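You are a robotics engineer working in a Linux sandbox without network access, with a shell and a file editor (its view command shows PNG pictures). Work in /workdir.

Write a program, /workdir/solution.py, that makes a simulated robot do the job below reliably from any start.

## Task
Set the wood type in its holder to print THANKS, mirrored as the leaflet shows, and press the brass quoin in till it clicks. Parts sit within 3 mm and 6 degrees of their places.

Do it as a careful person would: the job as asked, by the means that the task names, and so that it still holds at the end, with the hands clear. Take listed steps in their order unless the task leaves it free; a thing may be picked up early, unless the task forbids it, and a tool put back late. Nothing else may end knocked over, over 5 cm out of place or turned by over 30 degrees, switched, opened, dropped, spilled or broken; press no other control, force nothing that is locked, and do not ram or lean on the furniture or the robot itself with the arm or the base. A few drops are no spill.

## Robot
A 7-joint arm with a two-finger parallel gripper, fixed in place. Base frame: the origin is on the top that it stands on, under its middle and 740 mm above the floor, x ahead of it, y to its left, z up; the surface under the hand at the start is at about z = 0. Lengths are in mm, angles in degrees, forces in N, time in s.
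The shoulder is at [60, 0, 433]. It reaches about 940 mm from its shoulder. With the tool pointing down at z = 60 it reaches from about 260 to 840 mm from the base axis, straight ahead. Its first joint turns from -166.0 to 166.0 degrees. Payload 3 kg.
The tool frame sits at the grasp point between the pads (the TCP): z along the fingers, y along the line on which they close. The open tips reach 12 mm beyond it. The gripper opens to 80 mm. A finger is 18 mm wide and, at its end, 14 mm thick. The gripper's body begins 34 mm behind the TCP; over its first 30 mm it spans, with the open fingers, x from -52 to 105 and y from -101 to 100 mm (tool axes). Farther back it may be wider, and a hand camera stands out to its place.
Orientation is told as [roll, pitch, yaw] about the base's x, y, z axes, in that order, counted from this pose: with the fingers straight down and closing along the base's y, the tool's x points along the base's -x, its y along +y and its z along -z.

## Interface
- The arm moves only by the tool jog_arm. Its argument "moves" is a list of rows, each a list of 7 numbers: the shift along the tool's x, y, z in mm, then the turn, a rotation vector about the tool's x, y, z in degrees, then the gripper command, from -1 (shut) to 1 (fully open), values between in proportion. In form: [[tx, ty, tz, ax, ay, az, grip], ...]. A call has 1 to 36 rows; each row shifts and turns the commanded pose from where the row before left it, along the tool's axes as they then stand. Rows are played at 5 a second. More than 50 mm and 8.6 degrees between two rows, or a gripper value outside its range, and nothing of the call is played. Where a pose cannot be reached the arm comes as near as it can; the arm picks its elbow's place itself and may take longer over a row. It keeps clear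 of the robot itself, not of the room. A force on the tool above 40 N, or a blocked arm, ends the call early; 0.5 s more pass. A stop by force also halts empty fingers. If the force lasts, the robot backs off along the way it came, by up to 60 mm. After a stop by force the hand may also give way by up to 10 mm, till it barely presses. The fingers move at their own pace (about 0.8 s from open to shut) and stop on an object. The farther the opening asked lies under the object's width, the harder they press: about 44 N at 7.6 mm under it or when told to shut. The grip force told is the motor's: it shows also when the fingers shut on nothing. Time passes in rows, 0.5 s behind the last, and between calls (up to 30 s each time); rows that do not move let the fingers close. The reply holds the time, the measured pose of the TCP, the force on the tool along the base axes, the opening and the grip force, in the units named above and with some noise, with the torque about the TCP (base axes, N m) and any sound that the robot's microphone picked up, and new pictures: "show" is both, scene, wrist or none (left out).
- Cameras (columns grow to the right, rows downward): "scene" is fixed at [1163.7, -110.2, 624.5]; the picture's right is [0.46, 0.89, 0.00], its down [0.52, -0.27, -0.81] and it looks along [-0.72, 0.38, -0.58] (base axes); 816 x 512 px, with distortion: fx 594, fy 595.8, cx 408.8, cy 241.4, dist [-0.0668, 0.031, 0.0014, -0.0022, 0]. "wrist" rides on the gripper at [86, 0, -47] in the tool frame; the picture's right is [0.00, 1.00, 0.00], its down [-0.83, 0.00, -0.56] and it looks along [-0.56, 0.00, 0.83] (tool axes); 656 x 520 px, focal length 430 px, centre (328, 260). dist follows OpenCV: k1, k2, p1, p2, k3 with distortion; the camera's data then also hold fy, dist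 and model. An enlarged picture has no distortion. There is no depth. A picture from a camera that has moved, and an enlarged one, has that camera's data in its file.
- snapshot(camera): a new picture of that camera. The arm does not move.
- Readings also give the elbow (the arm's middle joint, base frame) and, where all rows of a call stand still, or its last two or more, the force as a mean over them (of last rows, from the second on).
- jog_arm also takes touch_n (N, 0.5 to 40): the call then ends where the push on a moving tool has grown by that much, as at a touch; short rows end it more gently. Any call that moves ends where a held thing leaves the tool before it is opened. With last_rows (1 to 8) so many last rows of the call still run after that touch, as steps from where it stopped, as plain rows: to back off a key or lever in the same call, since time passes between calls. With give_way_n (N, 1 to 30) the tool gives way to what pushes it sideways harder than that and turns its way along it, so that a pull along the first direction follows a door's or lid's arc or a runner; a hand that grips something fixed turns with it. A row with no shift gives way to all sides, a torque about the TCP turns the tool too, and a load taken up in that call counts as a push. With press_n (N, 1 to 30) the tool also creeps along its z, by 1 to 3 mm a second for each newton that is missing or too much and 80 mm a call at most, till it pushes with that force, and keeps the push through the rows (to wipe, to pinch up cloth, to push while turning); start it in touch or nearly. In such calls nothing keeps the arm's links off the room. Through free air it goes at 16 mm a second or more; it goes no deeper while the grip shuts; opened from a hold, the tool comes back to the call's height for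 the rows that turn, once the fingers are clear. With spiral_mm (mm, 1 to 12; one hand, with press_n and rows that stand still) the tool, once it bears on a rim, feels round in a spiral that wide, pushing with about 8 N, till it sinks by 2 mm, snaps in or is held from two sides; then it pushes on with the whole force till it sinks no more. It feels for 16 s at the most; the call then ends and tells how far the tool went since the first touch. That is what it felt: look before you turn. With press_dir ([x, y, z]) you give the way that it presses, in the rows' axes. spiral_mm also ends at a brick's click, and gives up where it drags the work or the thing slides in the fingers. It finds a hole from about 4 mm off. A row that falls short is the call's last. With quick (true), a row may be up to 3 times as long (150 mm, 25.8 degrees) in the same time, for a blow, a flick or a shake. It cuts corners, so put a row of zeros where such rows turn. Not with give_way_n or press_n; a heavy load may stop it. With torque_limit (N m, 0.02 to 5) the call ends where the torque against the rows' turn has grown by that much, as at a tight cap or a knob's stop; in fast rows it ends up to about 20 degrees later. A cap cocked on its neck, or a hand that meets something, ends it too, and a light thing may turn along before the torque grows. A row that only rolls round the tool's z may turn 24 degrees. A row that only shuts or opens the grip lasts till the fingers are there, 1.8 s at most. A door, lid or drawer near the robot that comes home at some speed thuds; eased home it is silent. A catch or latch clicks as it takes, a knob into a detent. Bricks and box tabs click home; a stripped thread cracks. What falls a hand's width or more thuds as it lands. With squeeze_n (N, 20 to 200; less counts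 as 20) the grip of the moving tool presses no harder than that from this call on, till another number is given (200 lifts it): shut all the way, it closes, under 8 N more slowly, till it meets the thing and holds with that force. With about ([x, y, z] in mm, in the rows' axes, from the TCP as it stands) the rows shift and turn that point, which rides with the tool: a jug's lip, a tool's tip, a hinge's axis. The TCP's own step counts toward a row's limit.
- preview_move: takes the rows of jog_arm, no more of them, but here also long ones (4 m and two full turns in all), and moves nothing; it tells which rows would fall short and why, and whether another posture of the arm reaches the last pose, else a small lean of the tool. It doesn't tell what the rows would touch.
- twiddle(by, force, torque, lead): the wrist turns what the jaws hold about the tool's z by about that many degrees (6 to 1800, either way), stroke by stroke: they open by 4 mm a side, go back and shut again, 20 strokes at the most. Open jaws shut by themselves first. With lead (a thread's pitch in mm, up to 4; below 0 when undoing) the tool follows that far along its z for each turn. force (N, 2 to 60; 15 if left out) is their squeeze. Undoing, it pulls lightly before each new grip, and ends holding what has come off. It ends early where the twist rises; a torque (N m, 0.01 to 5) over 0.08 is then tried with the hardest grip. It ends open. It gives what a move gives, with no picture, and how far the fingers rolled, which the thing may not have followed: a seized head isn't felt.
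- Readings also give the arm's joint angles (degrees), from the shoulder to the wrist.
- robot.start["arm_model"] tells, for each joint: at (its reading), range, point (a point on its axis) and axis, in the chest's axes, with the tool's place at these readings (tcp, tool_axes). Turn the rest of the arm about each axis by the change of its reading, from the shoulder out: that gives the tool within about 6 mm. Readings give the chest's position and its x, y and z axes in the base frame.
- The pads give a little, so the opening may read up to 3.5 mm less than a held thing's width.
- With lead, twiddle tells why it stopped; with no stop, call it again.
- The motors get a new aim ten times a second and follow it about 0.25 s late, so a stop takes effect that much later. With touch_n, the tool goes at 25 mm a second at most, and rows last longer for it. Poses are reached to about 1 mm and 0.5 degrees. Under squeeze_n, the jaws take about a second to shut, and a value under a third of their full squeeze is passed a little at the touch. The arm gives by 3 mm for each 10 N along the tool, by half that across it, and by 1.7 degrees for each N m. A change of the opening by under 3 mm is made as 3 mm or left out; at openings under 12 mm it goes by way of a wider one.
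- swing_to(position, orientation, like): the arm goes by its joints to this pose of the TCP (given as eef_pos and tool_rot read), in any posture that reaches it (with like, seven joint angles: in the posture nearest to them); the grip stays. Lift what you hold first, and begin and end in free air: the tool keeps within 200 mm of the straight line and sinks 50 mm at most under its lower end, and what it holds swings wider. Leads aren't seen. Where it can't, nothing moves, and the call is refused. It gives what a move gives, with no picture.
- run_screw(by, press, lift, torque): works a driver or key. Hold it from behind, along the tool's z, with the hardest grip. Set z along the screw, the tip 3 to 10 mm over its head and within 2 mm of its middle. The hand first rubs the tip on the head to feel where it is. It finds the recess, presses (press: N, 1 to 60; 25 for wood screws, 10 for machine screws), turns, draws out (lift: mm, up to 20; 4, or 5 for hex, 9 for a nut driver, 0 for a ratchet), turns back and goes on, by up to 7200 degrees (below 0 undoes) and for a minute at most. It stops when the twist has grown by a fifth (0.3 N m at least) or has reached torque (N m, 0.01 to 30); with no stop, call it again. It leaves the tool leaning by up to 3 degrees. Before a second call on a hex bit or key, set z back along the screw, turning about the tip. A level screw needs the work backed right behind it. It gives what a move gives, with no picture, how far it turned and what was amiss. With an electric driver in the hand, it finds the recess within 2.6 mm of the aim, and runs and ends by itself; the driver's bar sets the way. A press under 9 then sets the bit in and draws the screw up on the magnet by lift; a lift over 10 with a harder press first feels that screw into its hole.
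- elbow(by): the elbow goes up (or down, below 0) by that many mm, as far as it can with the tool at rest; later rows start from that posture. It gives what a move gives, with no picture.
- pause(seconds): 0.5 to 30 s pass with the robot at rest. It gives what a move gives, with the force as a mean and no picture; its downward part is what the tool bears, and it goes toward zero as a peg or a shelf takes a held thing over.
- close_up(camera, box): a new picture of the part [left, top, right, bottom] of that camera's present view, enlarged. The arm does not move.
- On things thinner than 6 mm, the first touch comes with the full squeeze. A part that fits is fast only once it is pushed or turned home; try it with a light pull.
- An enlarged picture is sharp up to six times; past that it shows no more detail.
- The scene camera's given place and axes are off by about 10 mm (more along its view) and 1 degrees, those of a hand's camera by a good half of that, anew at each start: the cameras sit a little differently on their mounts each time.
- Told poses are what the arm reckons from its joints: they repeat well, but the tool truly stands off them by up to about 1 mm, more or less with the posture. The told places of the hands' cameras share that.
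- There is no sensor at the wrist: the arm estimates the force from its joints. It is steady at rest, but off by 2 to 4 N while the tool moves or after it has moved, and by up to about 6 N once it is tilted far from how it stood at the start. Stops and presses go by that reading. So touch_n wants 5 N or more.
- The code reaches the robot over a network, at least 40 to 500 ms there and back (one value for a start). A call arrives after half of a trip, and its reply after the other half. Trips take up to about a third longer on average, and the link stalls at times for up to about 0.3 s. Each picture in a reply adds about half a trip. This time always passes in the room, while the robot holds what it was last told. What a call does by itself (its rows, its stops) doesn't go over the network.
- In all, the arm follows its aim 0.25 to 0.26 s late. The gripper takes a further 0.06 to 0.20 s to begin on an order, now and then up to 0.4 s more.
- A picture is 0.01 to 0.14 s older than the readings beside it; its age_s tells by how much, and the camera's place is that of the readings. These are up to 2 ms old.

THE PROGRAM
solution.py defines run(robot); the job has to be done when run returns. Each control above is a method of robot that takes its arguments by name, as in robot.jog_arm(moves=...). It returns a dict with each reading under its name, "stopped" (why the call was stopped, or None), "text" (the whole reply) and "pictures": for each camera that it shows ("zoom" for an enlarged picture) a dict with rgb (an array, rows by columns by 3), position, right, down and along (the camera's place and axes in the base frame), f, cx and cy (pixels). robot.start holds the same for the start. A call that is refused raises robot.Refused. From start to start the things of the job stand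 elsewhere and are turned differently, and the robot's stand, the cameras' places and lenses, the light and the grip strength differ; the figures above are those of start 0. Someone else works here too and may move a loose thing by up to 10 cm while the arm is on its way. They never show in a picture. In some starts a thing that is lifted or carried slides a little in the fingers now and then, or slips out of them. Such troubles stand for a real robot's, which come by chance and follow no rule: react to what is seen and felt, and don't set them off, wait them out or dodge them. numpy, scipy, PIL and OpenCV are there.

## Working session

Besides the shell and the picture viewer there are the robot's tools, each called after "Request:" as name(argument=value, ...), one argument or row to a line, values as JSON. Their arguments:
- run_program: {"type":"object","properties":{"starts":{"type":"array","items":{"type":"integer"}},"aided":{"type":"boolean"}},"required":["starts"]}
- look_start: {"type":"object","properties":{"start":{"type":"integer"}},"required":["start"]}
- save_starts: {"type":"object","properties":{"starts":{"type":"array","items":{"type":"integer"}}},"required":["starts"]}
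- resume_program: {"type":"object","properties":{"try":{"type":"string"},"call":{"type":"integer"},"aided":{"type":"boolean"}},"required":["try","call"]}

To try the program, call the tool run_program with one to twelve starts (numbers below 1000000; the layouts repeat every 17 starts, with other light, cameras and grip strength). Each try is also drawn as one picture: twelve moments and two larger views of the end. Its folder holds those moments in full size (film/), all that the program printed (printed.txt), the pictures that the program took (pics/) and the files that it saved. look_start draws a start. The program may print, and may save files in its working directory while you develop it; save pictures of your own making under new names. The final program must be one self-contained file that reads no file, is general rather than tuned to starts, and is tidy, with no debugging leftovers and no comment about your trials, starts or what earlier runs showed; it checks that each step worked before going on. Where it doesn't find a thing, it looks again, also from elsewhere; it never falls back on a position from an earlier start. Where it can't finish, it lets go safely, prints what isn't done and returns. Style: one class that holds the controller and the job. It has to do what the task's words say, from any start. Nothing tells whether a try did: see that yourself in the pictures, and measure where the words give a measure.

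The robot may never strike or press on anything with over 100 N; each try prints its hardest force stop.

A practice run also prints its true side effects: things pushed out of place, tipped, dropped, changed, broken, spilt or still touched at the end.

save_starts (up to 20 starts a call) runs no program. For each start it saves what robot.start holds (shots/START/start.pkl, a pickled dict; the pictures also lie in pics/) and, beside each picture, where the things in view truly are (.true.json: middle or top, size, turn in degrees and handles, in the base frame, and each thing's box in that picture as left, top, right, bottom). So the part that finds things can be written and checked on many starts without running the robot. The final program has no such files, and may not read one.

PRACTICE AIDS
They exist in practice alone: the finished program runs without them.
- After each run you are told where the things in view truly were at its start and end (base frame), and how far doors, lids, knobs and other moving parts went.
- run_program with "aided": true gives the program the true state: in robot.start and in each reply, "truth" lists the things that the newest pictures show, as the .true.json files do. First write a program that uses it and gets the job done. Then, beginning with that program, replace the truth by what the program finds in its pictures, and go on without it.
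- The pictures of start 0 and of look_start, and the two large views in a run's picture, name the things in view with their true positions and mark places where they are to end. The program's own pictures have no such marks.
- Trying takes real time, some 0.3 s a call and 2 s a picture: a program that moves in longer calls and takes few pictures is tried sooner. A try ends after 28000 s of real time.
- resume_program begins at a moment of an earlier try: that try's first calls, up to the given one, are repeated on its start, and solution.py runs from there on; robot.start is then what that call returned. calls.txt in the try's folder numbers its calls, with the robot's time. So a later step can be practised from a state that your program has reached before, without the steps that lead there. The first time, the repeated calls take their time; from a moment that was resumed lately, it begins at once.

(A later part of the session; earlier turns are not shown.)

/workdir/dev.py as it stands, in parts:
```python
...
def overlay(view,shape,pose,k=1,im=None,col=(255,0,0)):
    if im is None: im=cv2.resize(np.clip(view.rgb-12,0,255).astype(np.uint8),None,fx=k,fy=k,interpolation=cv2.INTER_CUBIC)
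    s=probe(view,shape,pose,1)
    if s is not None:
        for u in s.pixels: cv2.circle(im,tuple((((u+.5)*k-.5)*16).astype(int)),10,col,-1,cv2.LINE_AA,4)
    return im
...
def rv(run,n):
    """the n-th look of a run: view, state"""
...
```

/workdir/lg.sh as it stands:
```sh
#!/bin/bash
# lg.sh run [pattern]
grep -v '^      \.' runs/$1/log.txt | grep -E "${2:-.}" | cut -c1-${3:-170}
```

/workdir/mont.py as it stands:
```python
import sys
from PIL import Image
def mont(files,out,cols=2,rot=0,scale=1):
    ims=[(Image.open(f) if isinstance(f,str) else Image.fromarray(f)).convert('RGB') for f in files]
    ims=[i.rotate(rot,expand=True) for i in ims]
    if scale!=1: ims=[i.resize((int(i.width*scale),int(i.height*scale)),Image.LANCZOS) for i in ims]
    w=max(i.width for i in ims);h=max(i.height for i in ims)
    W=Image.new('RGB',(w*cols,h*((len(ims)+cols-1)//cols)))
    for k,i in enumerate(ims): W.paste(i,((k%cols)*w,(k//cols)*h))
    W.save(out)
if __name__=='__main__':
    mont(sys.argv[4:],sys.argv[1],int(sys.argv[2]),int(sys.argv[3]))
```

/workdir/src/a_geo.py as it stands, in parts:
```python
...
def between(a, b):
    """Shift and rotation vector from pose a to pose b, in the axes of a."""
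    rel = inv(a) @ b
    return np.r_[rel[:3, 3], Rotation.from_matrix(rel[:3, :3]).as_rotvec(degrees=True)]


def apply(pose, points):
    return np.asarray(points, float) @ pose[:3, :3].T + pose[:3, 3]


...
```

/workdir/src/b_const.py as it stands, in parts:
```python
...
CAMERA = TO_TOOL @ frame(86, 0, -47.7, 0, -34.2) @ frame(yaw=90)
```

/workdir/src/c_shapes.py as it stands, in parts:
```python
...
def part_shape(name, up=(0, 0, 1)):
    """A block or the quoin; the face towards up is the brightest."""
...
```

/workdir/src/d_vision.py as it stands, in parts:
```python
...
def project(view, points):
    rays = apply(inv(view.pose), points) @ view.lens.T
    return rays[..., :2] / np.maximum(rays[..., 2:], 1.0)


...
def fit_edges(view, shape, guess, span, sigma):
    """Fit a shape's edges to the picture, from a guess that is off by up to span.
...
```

View /tmp/m.png

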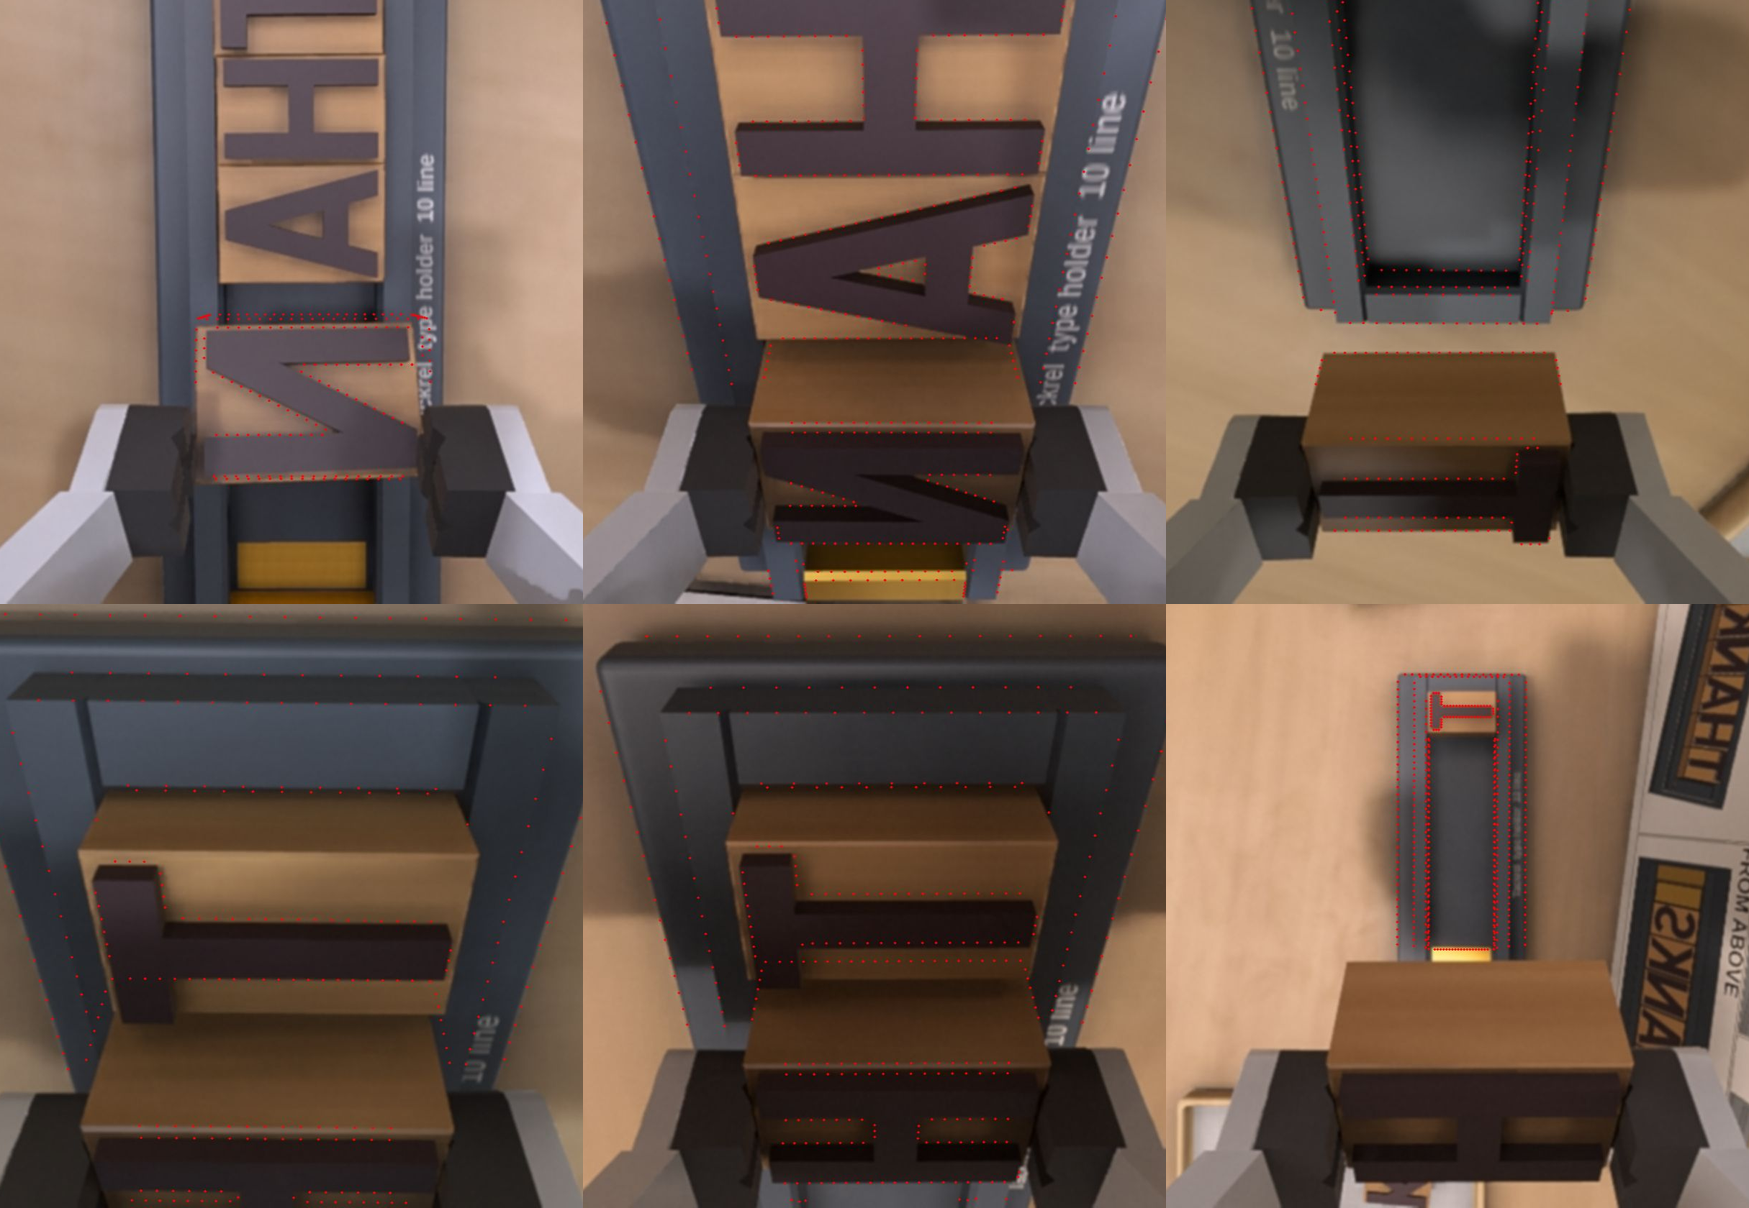

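```bash
cd /workdir; ./lg.sh 014_start103 'cal|hover|at pick' | head -12; cat > t.py <<'E'
from dev import *
ims=[]
for run,n in (('014_start103',8),('014_start103',12),('014_start3',31)):
    v,st=rv(run,n)
    if st.held:
        print(v.lens[0,0],between(np.eye(4),st.mount).round(1),st.width)
        im=overlay(v,part_shape(st.held['name']),st.hand@st.held['pose'],3); ims.append(im[900:1560,600:1400])
    else:
        im=np.clip(v.rgb-12,0,255).astype(np.uint8); u=project(v,(684,341,18)).astype(int); ims.append(cv2.resize(im[max(u[1]-110,0):u[1]+110,max(u[0]-133,0):u[0]+133],None,fx=3,fy=3,interpolation=cv2.INTER_CUBIC))
mont(ims,'/tmp/m.png',3,scale=0.75)
E
python3 t.py
```

```text
18s p1 cal 0.73 0.18 [-0.0 1.8 -11.2 -0.5 0.0 0.0] <515.1 -175.3 0.0 y-101.2>
23s p2 cal 0.84 1.14 [0.2 -8.6 -16.8 0.3 0.0 0.1] <498.1 -168.6 0.0 y-101.3>
28s p3 cal 0.75 1.51 [3.3 0.5 -16.7 0.1 -0.0 0.1] <508.3 -169.4 0.0 y-101.3>
34s p4 cal 0.92 1.60 [3.1 1.1 -16.9 0.3 -0.0 -0.0] <508.3 -169.3 0.0 y-101.1>
40s p5 cal 0.90 1.63 [3.3 0.5 -17.1 0.2 0.0 0.0] <508.3 -168.8 0.0 y-101.2>
56s p7   hover fit 1.00 160 [0.3 2.1 -0.1 -0.0 0.0 0.1] <330.7 -75.3 6.1 y-12.6> 0.08
60s p7   at pick [-0.6 0.4 -0.2 0.1 -0.2 0.0]
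99s p11   hover fit 0.92 160 [1.2 0.4 -2.8 -0.0 -0.0 0.1] <492.9 -335.3 0.3 y-89.9> 0.08
103s p11   at pick [0.2 0.4 -0.2 0.1 -0.1 -0.0]
136s p15   hover fit 0.92 160 [-0.9 0.7 -4.5 -0.0 0.0 0.5] <493.2 -328.9 0.5 y-88.8> 0.07
139s p15   at pick [0.2 -0.4 0.5 -0.3 0.3 -0.0]
172s p19   hover fit 0.92 160 [-0.6 0.6 -6.0 0.0 -0.1 -0.1] <493.3 -328.0 0.1 y-90.1> 0.21
429.5 [  3.3   0.5 -17.1   0.2   0.    0. ] 41.3
429.5 [  3.3   0.5 -17.1   0.2   0.    0. ] 41.3
```

View /tmp/m.png

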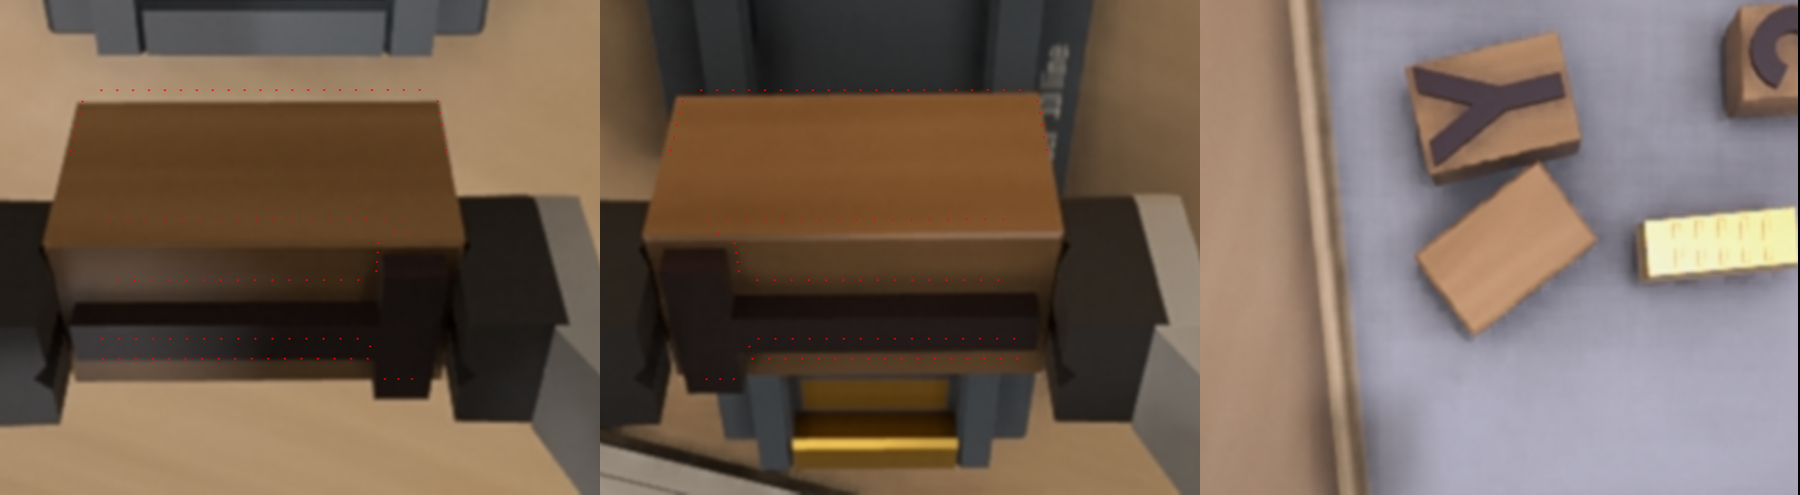

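```bash
cd /workdir; cat > t.py <<'E'
from dev import *
ims=[]
for run,n in (('014_start103',8),('014_start3',8),('014_start109',21),('014_start106',8),('014_start108',8),('014_start5',8)):
    v,st=rv(run,n)
    print(run,between(np.eye(4),st.mount).round(1),st.width,(CAMERA@st.mount)[:3,3].round(1))
    S=part_shape(st.held['name']); g=st.hand@st.held['pose']
    im=overlay(v,S,g,3)
    for s in(-1,1):
        for p in [(-9,s*st.width/2,-12),(-9,s*(st.width/2+14),-12),(-9,s*st.width/2,6),(9,s*st.width/2,6)]:
            cv2.circle(im,tuple(((project(v,apply(st.hand,p))+.5)*3).astype(int)),4,(0,255,0),-1)
    ims.append(im[900:1560,500:1500])
    f=fit_edges(v,S,g,(5,0,5,0,10,0),(9,9,9,9,9,9)); print('   ',f.support.round(2),between(g,f.pose).round(1))
mont(ims,'/tmp/m.png',3,scale=0.62)
E
python3 t.py
```

```text
014_start103 [  3.3   0.5 -17.1   0.2   0.    0. ] 41.3 [-95.2   3.3  62.1]
    0.72 [-1.6 -0.5  3.5 -1.8  0.  -1.5]
014_start3 [-1.5  3.6 -8.7  0.2 -0.5  0.2] 41.1 [-87.9  -1.5  56.9]
    0.77 [-0.3 -0.2 -0.5 -0.4 -1.2  0.4]
014_start109 [ 3.6 -1.3 12.4  0.5 -0.2 -0.4] 41.3 [-80.1   3.6  36.7]
    0.92 [ 0.4 -0.5 -0.7  0.2 -2.  -0.4]
014_start106 [-3.5 -0.8 -2.3 -0.   0.2  0.2] 40.9 [-87.9  -3.5  49.1]
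    0.77 [-0.7 -0.4 -1.  -0.1  1.7  0.1]
014_start108 [ 5.4 -8.4 -4.4 -0.4 -0.3 -0.2] 41.2 [-95.4   5.4  46.6]
    0.7 [ 1.4 -0.7  0.5 -0.8 -1.2  0.6]
014_start5 [-0.6  3.5 11.6 -0.7 -0.3 -0. ] 41.2 [-76.6  -0.6  40. ]
    0.84 [ 0.1 -0.1 -0.7  0.4 -1.3 -0.4]
```

View /tmp/m.png

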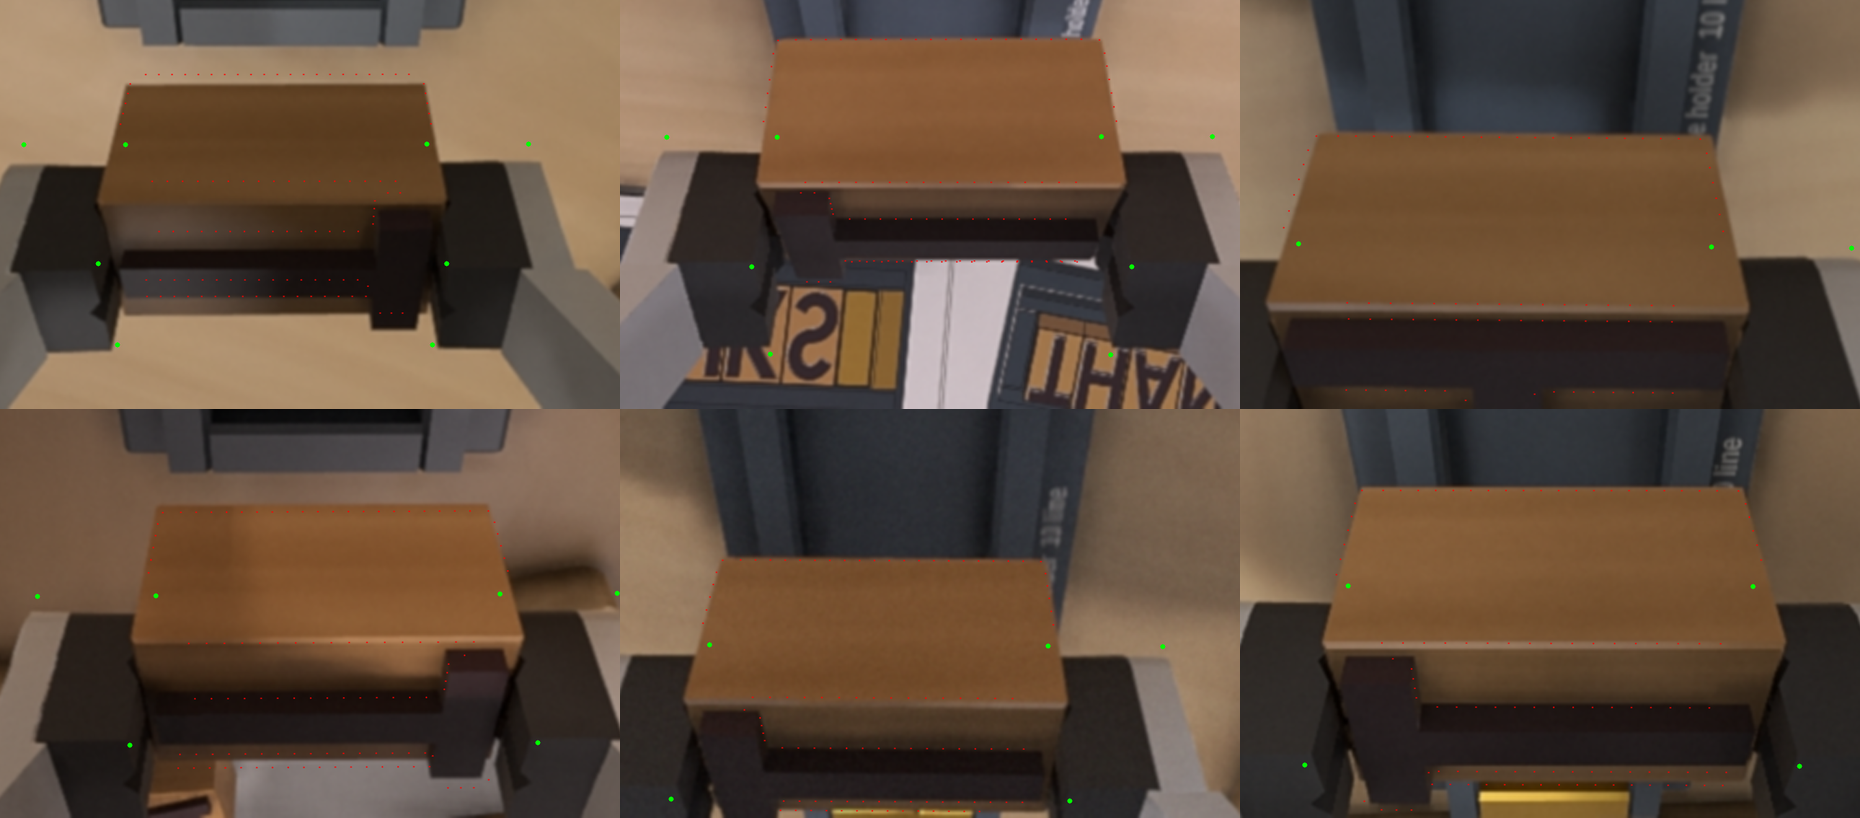

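```bash
cd /workdir && wc -l src/*.py && cat src/_head.py src/a_geo.py src/b_const.py src/c_shapes.py
```

```text
   21 src/_head.py
   68 src/a_geo.py
   55 src/b_const.py
  197 src/c_shapes.py
  259 src/d_vision.py
   67 src/e_hand.py
  613 src/g_job.py
 1280 total
"""Sets the wood type for THANKS in its holder and presses the brass quoin home.

The hand camera finds the things by their colour patterns and measures them by fitting edge
models; its mount is calibrated on the holder first. Each part is taken by its ends, lined up
with the channel by eye, set down by touch and checked in a picture.

Poses are 4 x 4 matrices in the base frame, in mm and degrees. The "hand" frame is the tool
frame turned so that z points from the fingertips to the wrist and x away from the camera.
"""
import collections
import contextlib
import functools
import itertools
import re
from types import SimpleNamespace

import cv2
import numpy as np
from numpy.linalg import inv, norm
from scipy.optimize import least_squares
from scipy.spatial.transform import Rotation
# ---------------------------------------------------------------- geometry
def frame(x=0.0, y=0.0, z=0.0, yaw=0.0, pitch=0.0, roll=0.0):
    """A pose as a 4 x 4 matrix."""
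    pose = np.eye(4)
    pose[:3, :3] = Rotation.from_euler("xyz", [roll, pitch, yaw], degrees=True).as_matrix()
    pose[:3, 3] = x, y, z
    return pose


def nudge(step):
    """The pose of a shift (three numbers) and a rotation vector (three more)."""
    pose = frame(*step[:3])
    pose[:3, :3] = Rotation.from_rotvec(step[3:], degrees=True).as_matrix()
    return pose


def between(a, b):
    """Shift and rotation vector from pose a to pose b, in the axes of a."""
    rel = inv(a) @ b
    return np.r_[rel[:3, 3], Rotation.from_matrix(rel[:3, :3]).as_rotvec(degrees=True)]


def apply(pose, points):
    return np.asarray(points, float) @ pose[:3, :3].T + pose[:3, 3]


def heading(pose):
    return np.degrees(np.arctan2(pose[1, 0], pose[0, 0]))


def tilt(pose):
    return np.degrees(np.arccos(np.clip(pose[2, 2], -1, 1)))


def wrap(angle):
    return (angle + 180.0) % 360.0 - 180.0


def corners(box):
    return np.array(list(itertools.product(*zip(*box))), float)


def rectangle(x0, x1, y0, y1):
    return [(x0, y0), (x1, y0), (x1, y1), (x0, y1)]


def lifted(pose, height):
    return frame(z=height) @ pose


def solid(pose, box, margin=0.0):
    """A box as four rows: its centre and its three half edges."""
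    low, high = np.array(box, float)
    halves = ((high - low) / 2 + margin)[:, None] * pose[:3, :3].T
    return np.vstack([apply(pose, (low + high) / 2), halves])


def collide(ones, others):
    """Whether any solid of one list cuts any of the other, by separating axes."""
    a, b = np.broadcast_arrays(np.array(ones)[:, None], np.array(others)[None])
    near = (abs(a[..., 0, :] - b[..., 0, :])
            < (abs(a[..., 1:, :]) + abs(b[..., 1:, :])).sum(axis=2)).all(axis=2)
    a, b = a[near], b[near]
    edges = np.concatenate([a[:, 1:], b[:, 1:]], axis=1)
    crossed = np.cross(a[:, 1:, None], b[:, None, 1:]).reshape(-1, 9, 3)
    axes = np.concatenate([edges, crossed], axis=1).transpose(0, 2, 1)
    apart = abs((a[:, :1] - b[:, :1]) @ axes)[:, 0] > abs(edges @ axes).sum(axis=1) + 1e-6
    return not apart.any(axis=1).all()
# ---------------------------------------------------------------- the things (mm)
WORD, QUOIN = "THANKS", "quoin"
LENGTH, SHOULDER, TYPE_HIGH, BEVEL, QUOIN_HIGH = 42.0, 20.0, 23.0, 0.6, 21.0
WIDTH = {"T": 25, "H": 27, "A": 30, "N": 28, "K": 26.4, "S": 24.4, "E": 23, "Y": 29.2, QUOIN: 16}
CHANNEL_X, CHANNEL_Y, FLOOR, RAIL_TOP = 89.2, 21.25, 12.0, 21.0
HOLDER_BOX = [(-105.5, -42, 0), (105.5, 42, RAIL_TOP)]
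BRASS_END = [(-103, -23, FLOOR), (-72, 23, RAIL_TOP)]
TRAY_FLOOR, TRAY_RIM = 6.0, 16.0
# The quoin's layers: height, half width, half length.
QUOIN_LAYERS = [(0.0, 5.0, 19.9), (4.0, 7.6, 20.7), (12.5, 8.0, 21.0), (20.5, 7.1, 20.25)]
LEAFLET_LEAN, LEAFLET_BOX = 62.5, [(-210, 0, -60), (210, 297, 0)]
# Each part's place along the channel, from the iron end on.
PLACES = {name: CHANNEL_X - sum(WIDTH[other] + 0.2 for other in WORD[:i]) - WIDTH[name] / 2 - 0.2
          for i, name in enumerate([*WORD, QUOIN])}


def twice(half):
    """A polygon that is the same after half a turn."""
    return half + [(-x, -y) for x, y in half]


# The mirrored letter faces seen from above, heads towards +y; a second outline is a hole.
GLYPHS = {
    "T": [[(-11, 19), (-11, 12.8), (-3.1, 12.8), (-3.1, -19), (3.1, -19), (3.1, 12.8),
           (11, 12.8), (11, 19)]],
    "H": [twice([(-12, 19), (-12, -19), (-5.8, -19), (-5.8, -3.1), (5.8, -3.1), (5.8, -19)])],
    "A": [[(3.6, 19), (-3.6, 19), (-13.5, -19), (-7.1, -19), (-5.1, -11.8), (5.1, -11.8),
           (7.1, -19), (13.5, -19)], [(0, 8.2), (3.4, -5.5), (-3.4, -5.5)]],
    "N": [twice([(-12.5, 19), (-12.5, -19), (-5.8, -19), (6.3, 5.3), (6.3, -19)])],
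    "K": [[(-11.7, 19), (-1.9, 4.5), (-11.7, -19), (-5, -19), (2.5, -1.6), (5.5, -5.7),
           (5.5, -19), (11.7, -19), (11.7, 19), (5.5, 19), (5.5, 5.2), (-4.1, 19)]],
    "S": [twice([(-0.4, 19), (-3.6, 18.4), (-6.2, 16.9), (-8.4, 14.8), (-9.8, 12.1), (-4.4, 9.3),
                 (-3.2, 11.3), (-1, 12.6), (1.6, 12.4), (3.9, 10.3), (4.4, 7.5), (3.7, 5.4),
                 (1.8, 3.6), (-3.2, 2.5), (-6.5, 0.9), (-8.8, -1.5), (-9.9, -3.8), (-10.6, -8.5),
                 (-10.1, -11.7), (-8.9, -14.2), (-6.6, -16.7), (-3.3, -18.5)])],
    "E": [[(-10, 19), (-10, 12.8), (3.8, 12.8), (3.8, 3.1), (-7, 3.1), (-7, -3.1), (3.8, -3.1),
           (3.8, -12.8), (-10, -12.8), (-10, -19), (10, -19), (10, 19)]],
    "Y": [[(-13.3, 19), (-3.1, -2.8), (-3.1, -19), (3.1, -19), (3.1, -2.8), (13.3, 19),
           (6.4, 19), (0, 5.3), (-6.4, 19)]],
}
TWO_WAY = ("H", "N", "S", QUOIN)

# ---------------------------------------------------------------- the robot (mm, degrees)
ARM_PLAY = np.array([0.4, 0.4, 0.4, 0.08, 0.08, 0.08])
MOUNT_PLAY = np.array([5.0, 5.0, 5.0, 0.7, 0.7, 0.7])
TO_TOOL = np.diag([-1.0, 1.0, -1.0, 1.0])
PLATE = [(-190, -130, 75), (140, 205, 100)]
FOOT = [(-190, -85, 100), (135, 85, 520)]
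# The gripper's body, the box on its side, the camera and the wrist, in the hand frame.
HAND_BOXES = [[(-32, -101, 34), (32, 101, 125)], [(32, -21, 34), (52, 21, 85)],
              [(-112, -22, 36), (-65, 22, 85)], [(-60, -60, 100), (60, 60, 270)]]
FLANGE, WRIST_OFFSET = 207.0, 88.0
STRETCH, WRIST_TURN = (228.0, 714.0), (-112.0, 201.0)
TIP_HEIGHT, HOVER, ROOM = 10.5, 48.0, 56
CAMERA = TO_TOOL @ frame(86, 0, -47.7, 0, -34.2) @ frame(yaw=90)
# ---------------------------------------------------------------- edge models
# How brightness and warmth (red over blue) change on crossing an edge outwards.
ANY, BRIGHTER, DARKER = (0.0, 0.0), (1.0, 0.0), (-1.0, 0.0)
WARMER, COLDER, OFF_INK, OFF_BRASS = (0.5, 0.85), (0.0, -1.0), (0.7, 0.7), (-0.5, -0.85)


def line(a, b, out, change, fronts=(), weight=1.0, pitch=2.0):
    """Edge samples from a to b; they count where the camera lies along all of fronts."""
    a, b = np.array(a, float), np.array(b, float)
    fronts = np.r_[np.ravel(fronts), np.zeros(6)][:6]
    count = round(norm(b - a) / pitch)
    return [np.r_[a + (b - a) * (i + 1) / (count + 1), (b - a) / norm(b - a), out, fronts,
                  change, weight] for i in range(count)]


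def outline(polygon, z, change, side=0, weight=1.0, pitch=2.0):
    """Edge samples round a level, counter-clockwise polygon.

    side is 1 for the sides that face the camera, -1 for the others and 0 for all.
    """
    samples = []
    for a, b in zip(polygon, np.roll(polygon, -1, axis=0)):
        a, b = np.r_[a, z], np.r_[b, z]
        out = np.cross(b - a, (0, 0, 1)) / norm(b - a)
        samples += line(a, b, out, change, [side * out], weight, pitch)
    return samples


def make_shape(samples, row, z=0.0, solids=()):
    """An edge model: the samples, and the raised letters of the blocks that stand on level z.

    row maps the blocks' names to their places along x. Letters and solids hide edges.
    """
    samples, ink = list(samples), np.zeros((256, 1024), np.uint8)
    for name, x in row.items():
        polygons = [np.add(polygon, (x, 0)) for polygon in GLYPHS.get(name, ())]
        cv2.fillPoly(ink, [np.int32(16 * ink_cells(polygon)) for polygon in polygons], 1, shift=4)
        for polygon in polygons:
            samples += [np.r_[s[:12], 0, 0, 1, s[15:]]
                        for s in outline(polygon, z + TYPE_HIGH, OFF_INK, -1)
                        + outline(polygon, z + SHOULDER, OFF_INK, 1)]
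    data = np.array(samples)
    return SimpleNamespace(points=data[:, 0:3], tangent=data[:, 3:6], out=data[:, 6:9],
                           fronts=data[:, 9:15].reshape(-1, 2, 3), change=data[:, 15:17],
                           weight=data[:, 17], solids=np.array(solids, float), ink=ink,
                           ink_levels=z + np.linspace(SHOULDER, TYPE_HIGH, 5))


def ink_cells(points):
    return np.clip(4 * points + (512, 128), 0, (1023, 255))


def part_box(name):
    """The box round a block or the quoin, standing on z = 0 with its length along y."""
    x, y = WIDTH[name] / 2, LENGTH / 2
    return [(-x, -y, 0.0), (x, y, QUOIN_HIGH if name == QUOIN else TYPE_HIGH)]


def upward(pose):
    """The axis of a pose that points most nearly up."""
    return tuple(np.sign(pose[2, :3]) * (np.arange(3) == abs(pose[2, :3]).argmax()))


@functools.lru_cache
def part_shape(name, up=(0, 0, 1)):
    """A block or the quoin; the face towards up is the brightest."""
    half = np.array([WIDTH[name], LENGTH]) / 2
    layers = QUOIN_LAYERS if name == QUOIN else [
        (0.0, *(half - BEVEL)), (BEVEL, *half), (SHOULDER - BEVEL, *half),
        (SHOULDER, *(half - BEVEL))]
    rim = OFF_BRASS if name == QUOIN else COLDER
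    rings = np.array([[(*p, z) for p in rectangle(-x, x, -y, y)] for z, x, y in layers])
    sides = np.cross(np.roll(rings, -1, axis=1)[:-1] - rings[:-1], rings[1:] - rings[:-1])
    sides /= norm(sides, axis=2, keepdims=True)
    faces = np.concatenate([[[(0, 0, -1)] * 4], sides, [[(0, 0, 1)] * 4]])
    edges = [(rings[k, i - 1], rings[k, i], faces[k, i - 1], faces[k + 1, i - 1])
             for k in range(len(rings)) for i in range(4)]
    edges += [(rings[k, i], rings[k + 1, i], sides[k, i - 1], sides[k, i])
              for k in range(len(sides)) for i in range(4)]
    samples = []
    for a, b, one, other in edges:
        samples += line(a, b, one + other, rim, [one, -other])
        samples += line(a, b, one + other, rim, [-one, other])
        if (one @ up < 0.5) != (other @ up < 0.5):
            change = BRIGHTER if one @ up < 0.5 else DARKER
            samples += line(a, b, other - one, change, [one, other])
        elif one @ other < 0.3:
            samples += line(a, b, other - one, ANY, [one, other], 0.3)
    return make_shape(samples, {name: 0.0})


def holder_shape(row):
    """The holder with the parts in it; row maps their names to their places along x.

    x runs from the brass end to the iron end, y towards the letters' heads.
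    """
    def ring(grow):
        return rectangle(-CHANNEL_X - grow, CHANNEL_X + grow, -CHANNEL_Y - grow, CHANNEL_Y + grow)

    x, y, wall = 101.2, 30.25, RAIL_TOP - 1.5
    base = rectangle(-105.2, 105.2, -41.7, 41.7)
    samples = (outline(base, FLOOR - 1.0, WARMER, -1, 0.4, 5)
               + outline(base, 1.0, WARMER, 1, 0.15, 5)
               + outline(rectangle(-x, x, -y, y), RAIL_TOP, ANY, 0, 1, 4)
               + outline(rectangle(-x, x, -y, y), FLOOR, ANY, 1, 0.5, 5)
               + outline(ring(1.5), RAIL_TOP, ANY, 0, 0.5, 5)
               + outline(ring(0), wall, BRIGHTER, -1, 1, 4)
               + outline(ring(0), wall, ANY, 1, 0.5, 4)
               + outline(ring(0), FLOOR, DARKER, -1, 0.7, 4)
               + outline(rectangle(-88.1, -73.9, -19.1, 19.1), FLOOR + 0.1, OFF_BRASS))
    for s in (-1, 1):
        samples += line((-x, s * 21.3, RAIL_TOP), (-90.7, s * 21.3, RAIL_TOP),
                        (0, s, 0), OFF_BRASS)
    solids = []
    for grow, top in ((0.0, wall), (1.5, RAIL_TOP)):
        for s in (-1, 1):
            solids.append([(-x, s * (CHANNEL_Y + grow), 0), (x, s * y, top)])
            solids.append([(s * (CHANNEL_X + grow), -CHANNEL_Y, 0), (s * x, CHANNEL_Y, top)])
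    for name, at in row.items():
        half = WIDTH[name] / 2
        solids.append([(at - half, -LENGTH / 2, FLOOR), (at + half, LENGTH / 2, FLOOR + SHOULDER)])
    return make_shape(samples, row, FLOOR, np.sort(solids, axis=1))


# ---------------------------------------------------------------- colour patterns
def inside(polygons, points):
    """Which points lie inside the outlines (and not in a hole)."""
    counts = [sum(cv2.pointPolygonTest(np.float32(p), (float(x), float(y)), False) >= 0
                  for p in polygons) for x, y in points[:, :2]]
    return np.array(counts) % 2 == 1


def grid(half_x, half_y, pitch, z=0.0):
    xs, ys = (np.linspace(-h, h, round(2 * h / pitch) + 1) for h in (half_x, half_y))
    return np.array([(x, y, z) for x in xs for y in ys])


def make_pattern(points, looks, gains, cell, turn):
    """looks maps a name to its tones at the points and to the points that count.

    The tones are brightness, warmth and yellowness; cell and turn are the search's steps.
    """
    weights = np.array([use / use.sum() for _, use in looks.values()], np.float32)
    tones = np.array([tone * gains for tone, _ in looks.values()], np.float32)
    tones -= (tones * weights[..., None]).sum(axis=1, keepdims=True)
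    return SimpleNamespace(points=points, names=list(looks), weights=weights, tones=tones,
                           gains=np.float32(gains), cell=cell, turn=turn,
                           spread=((tones ** 2).sum(axis=2) * weights).sum(axis=1))


def letter_pattern():
    points = grid(13.75, 19.5, 2.6, TYPE_HIGH - 1.5)
    jitter = grid(1.0, 1.0, 1.0)
    looks = {}
    for name, polygons in GLYPHS.items():
        ink = np.mean([inside(polygons, points + j) for j in jitter], axis=0)
        looks[name] = ink[:, None] * (-0.9, -0.55, 0), abs(points[:, 0]) < WIDTH[name] / 2 - 0.5
    return make_pattern(points, looks, (1, 1, 0), 1.0, 8)


def quoin_pattern():
    points = grid(18.0, 30.0, 3.0, 17.0)
    brass = inside([rectangle(-8, 8, -21, 21)], points)
    clear = ~inside([rectangle(-11, 11, -23, 23)], points)
    return make_pattern(points, {QUOIN: (brass[:, None] * (0, 1.0, 0.55), brass | clear)},
                        (0, 0.3, 1), 1.0, 8)


def lump_pattern():
    """Anything of a part's size that is darker or warmer than the ground."""
    points = grid(24.0, 32.0, 4.0, 14.0)
    lump = inside([rectangle(-9, 9, -19, 19)], points)
    clear = ~inside([rectangle(-17, 17, -25, 25)], points)
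    return make_pattern(points, {"lump": (lump[:, None] * (-0.35, 0.35, 0), lump | clear)},
                        (1, 1, 0), 1.5, 15)


def holder_pattern():
    points = grid(120.0, 56.0, 8.0, 15.0)
    tones = inside([rectangle(-105, 105, -42, 42)], points)[:, None] * (-0.7, -0.65, 0)
    tones[inside([rectangle(-101, -74, -21, 21)], points)] = 0.1, 0.7, 0.5
    letters = inside([rectangle(-70, 90, -18, 18)], points)
    return make_pattern(points, {"holder": (tones, ~letters)}, (1, 1, 1), 2.5, 5)


def leaflet_pattern():
    """The two dark pictures at the foot of the leaflet, from the middle of its lower edge."""
    sheet = grid(204.0, 42.0, 12.0) + (0, 48, 0)
    tones = np.zeros((len(sheet), 3))
    for tone, polygons in (
            ((-1.15, -0.25, 0), [rectangle(14, 189, 13, 82),
                                 [(-175, 91), (-185, 35), (-28, 15), (-19, 72)]]),
            ((-0.8, 0.5, 0), [rectangle(18, 174, 30, 65),
                              [(-177, 82), (-180, 53), (-36, 36), (-33, 69)]])):
        tones[inside(polygons, sheet)] = tone
    return make_pattern(apply(frame(roll=LEAFLET_LEAN), sheet),
                        {"leaflet": (tones, np.ones(len(sheet)))}, (1, 1, 0), 4.0, 4)
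```

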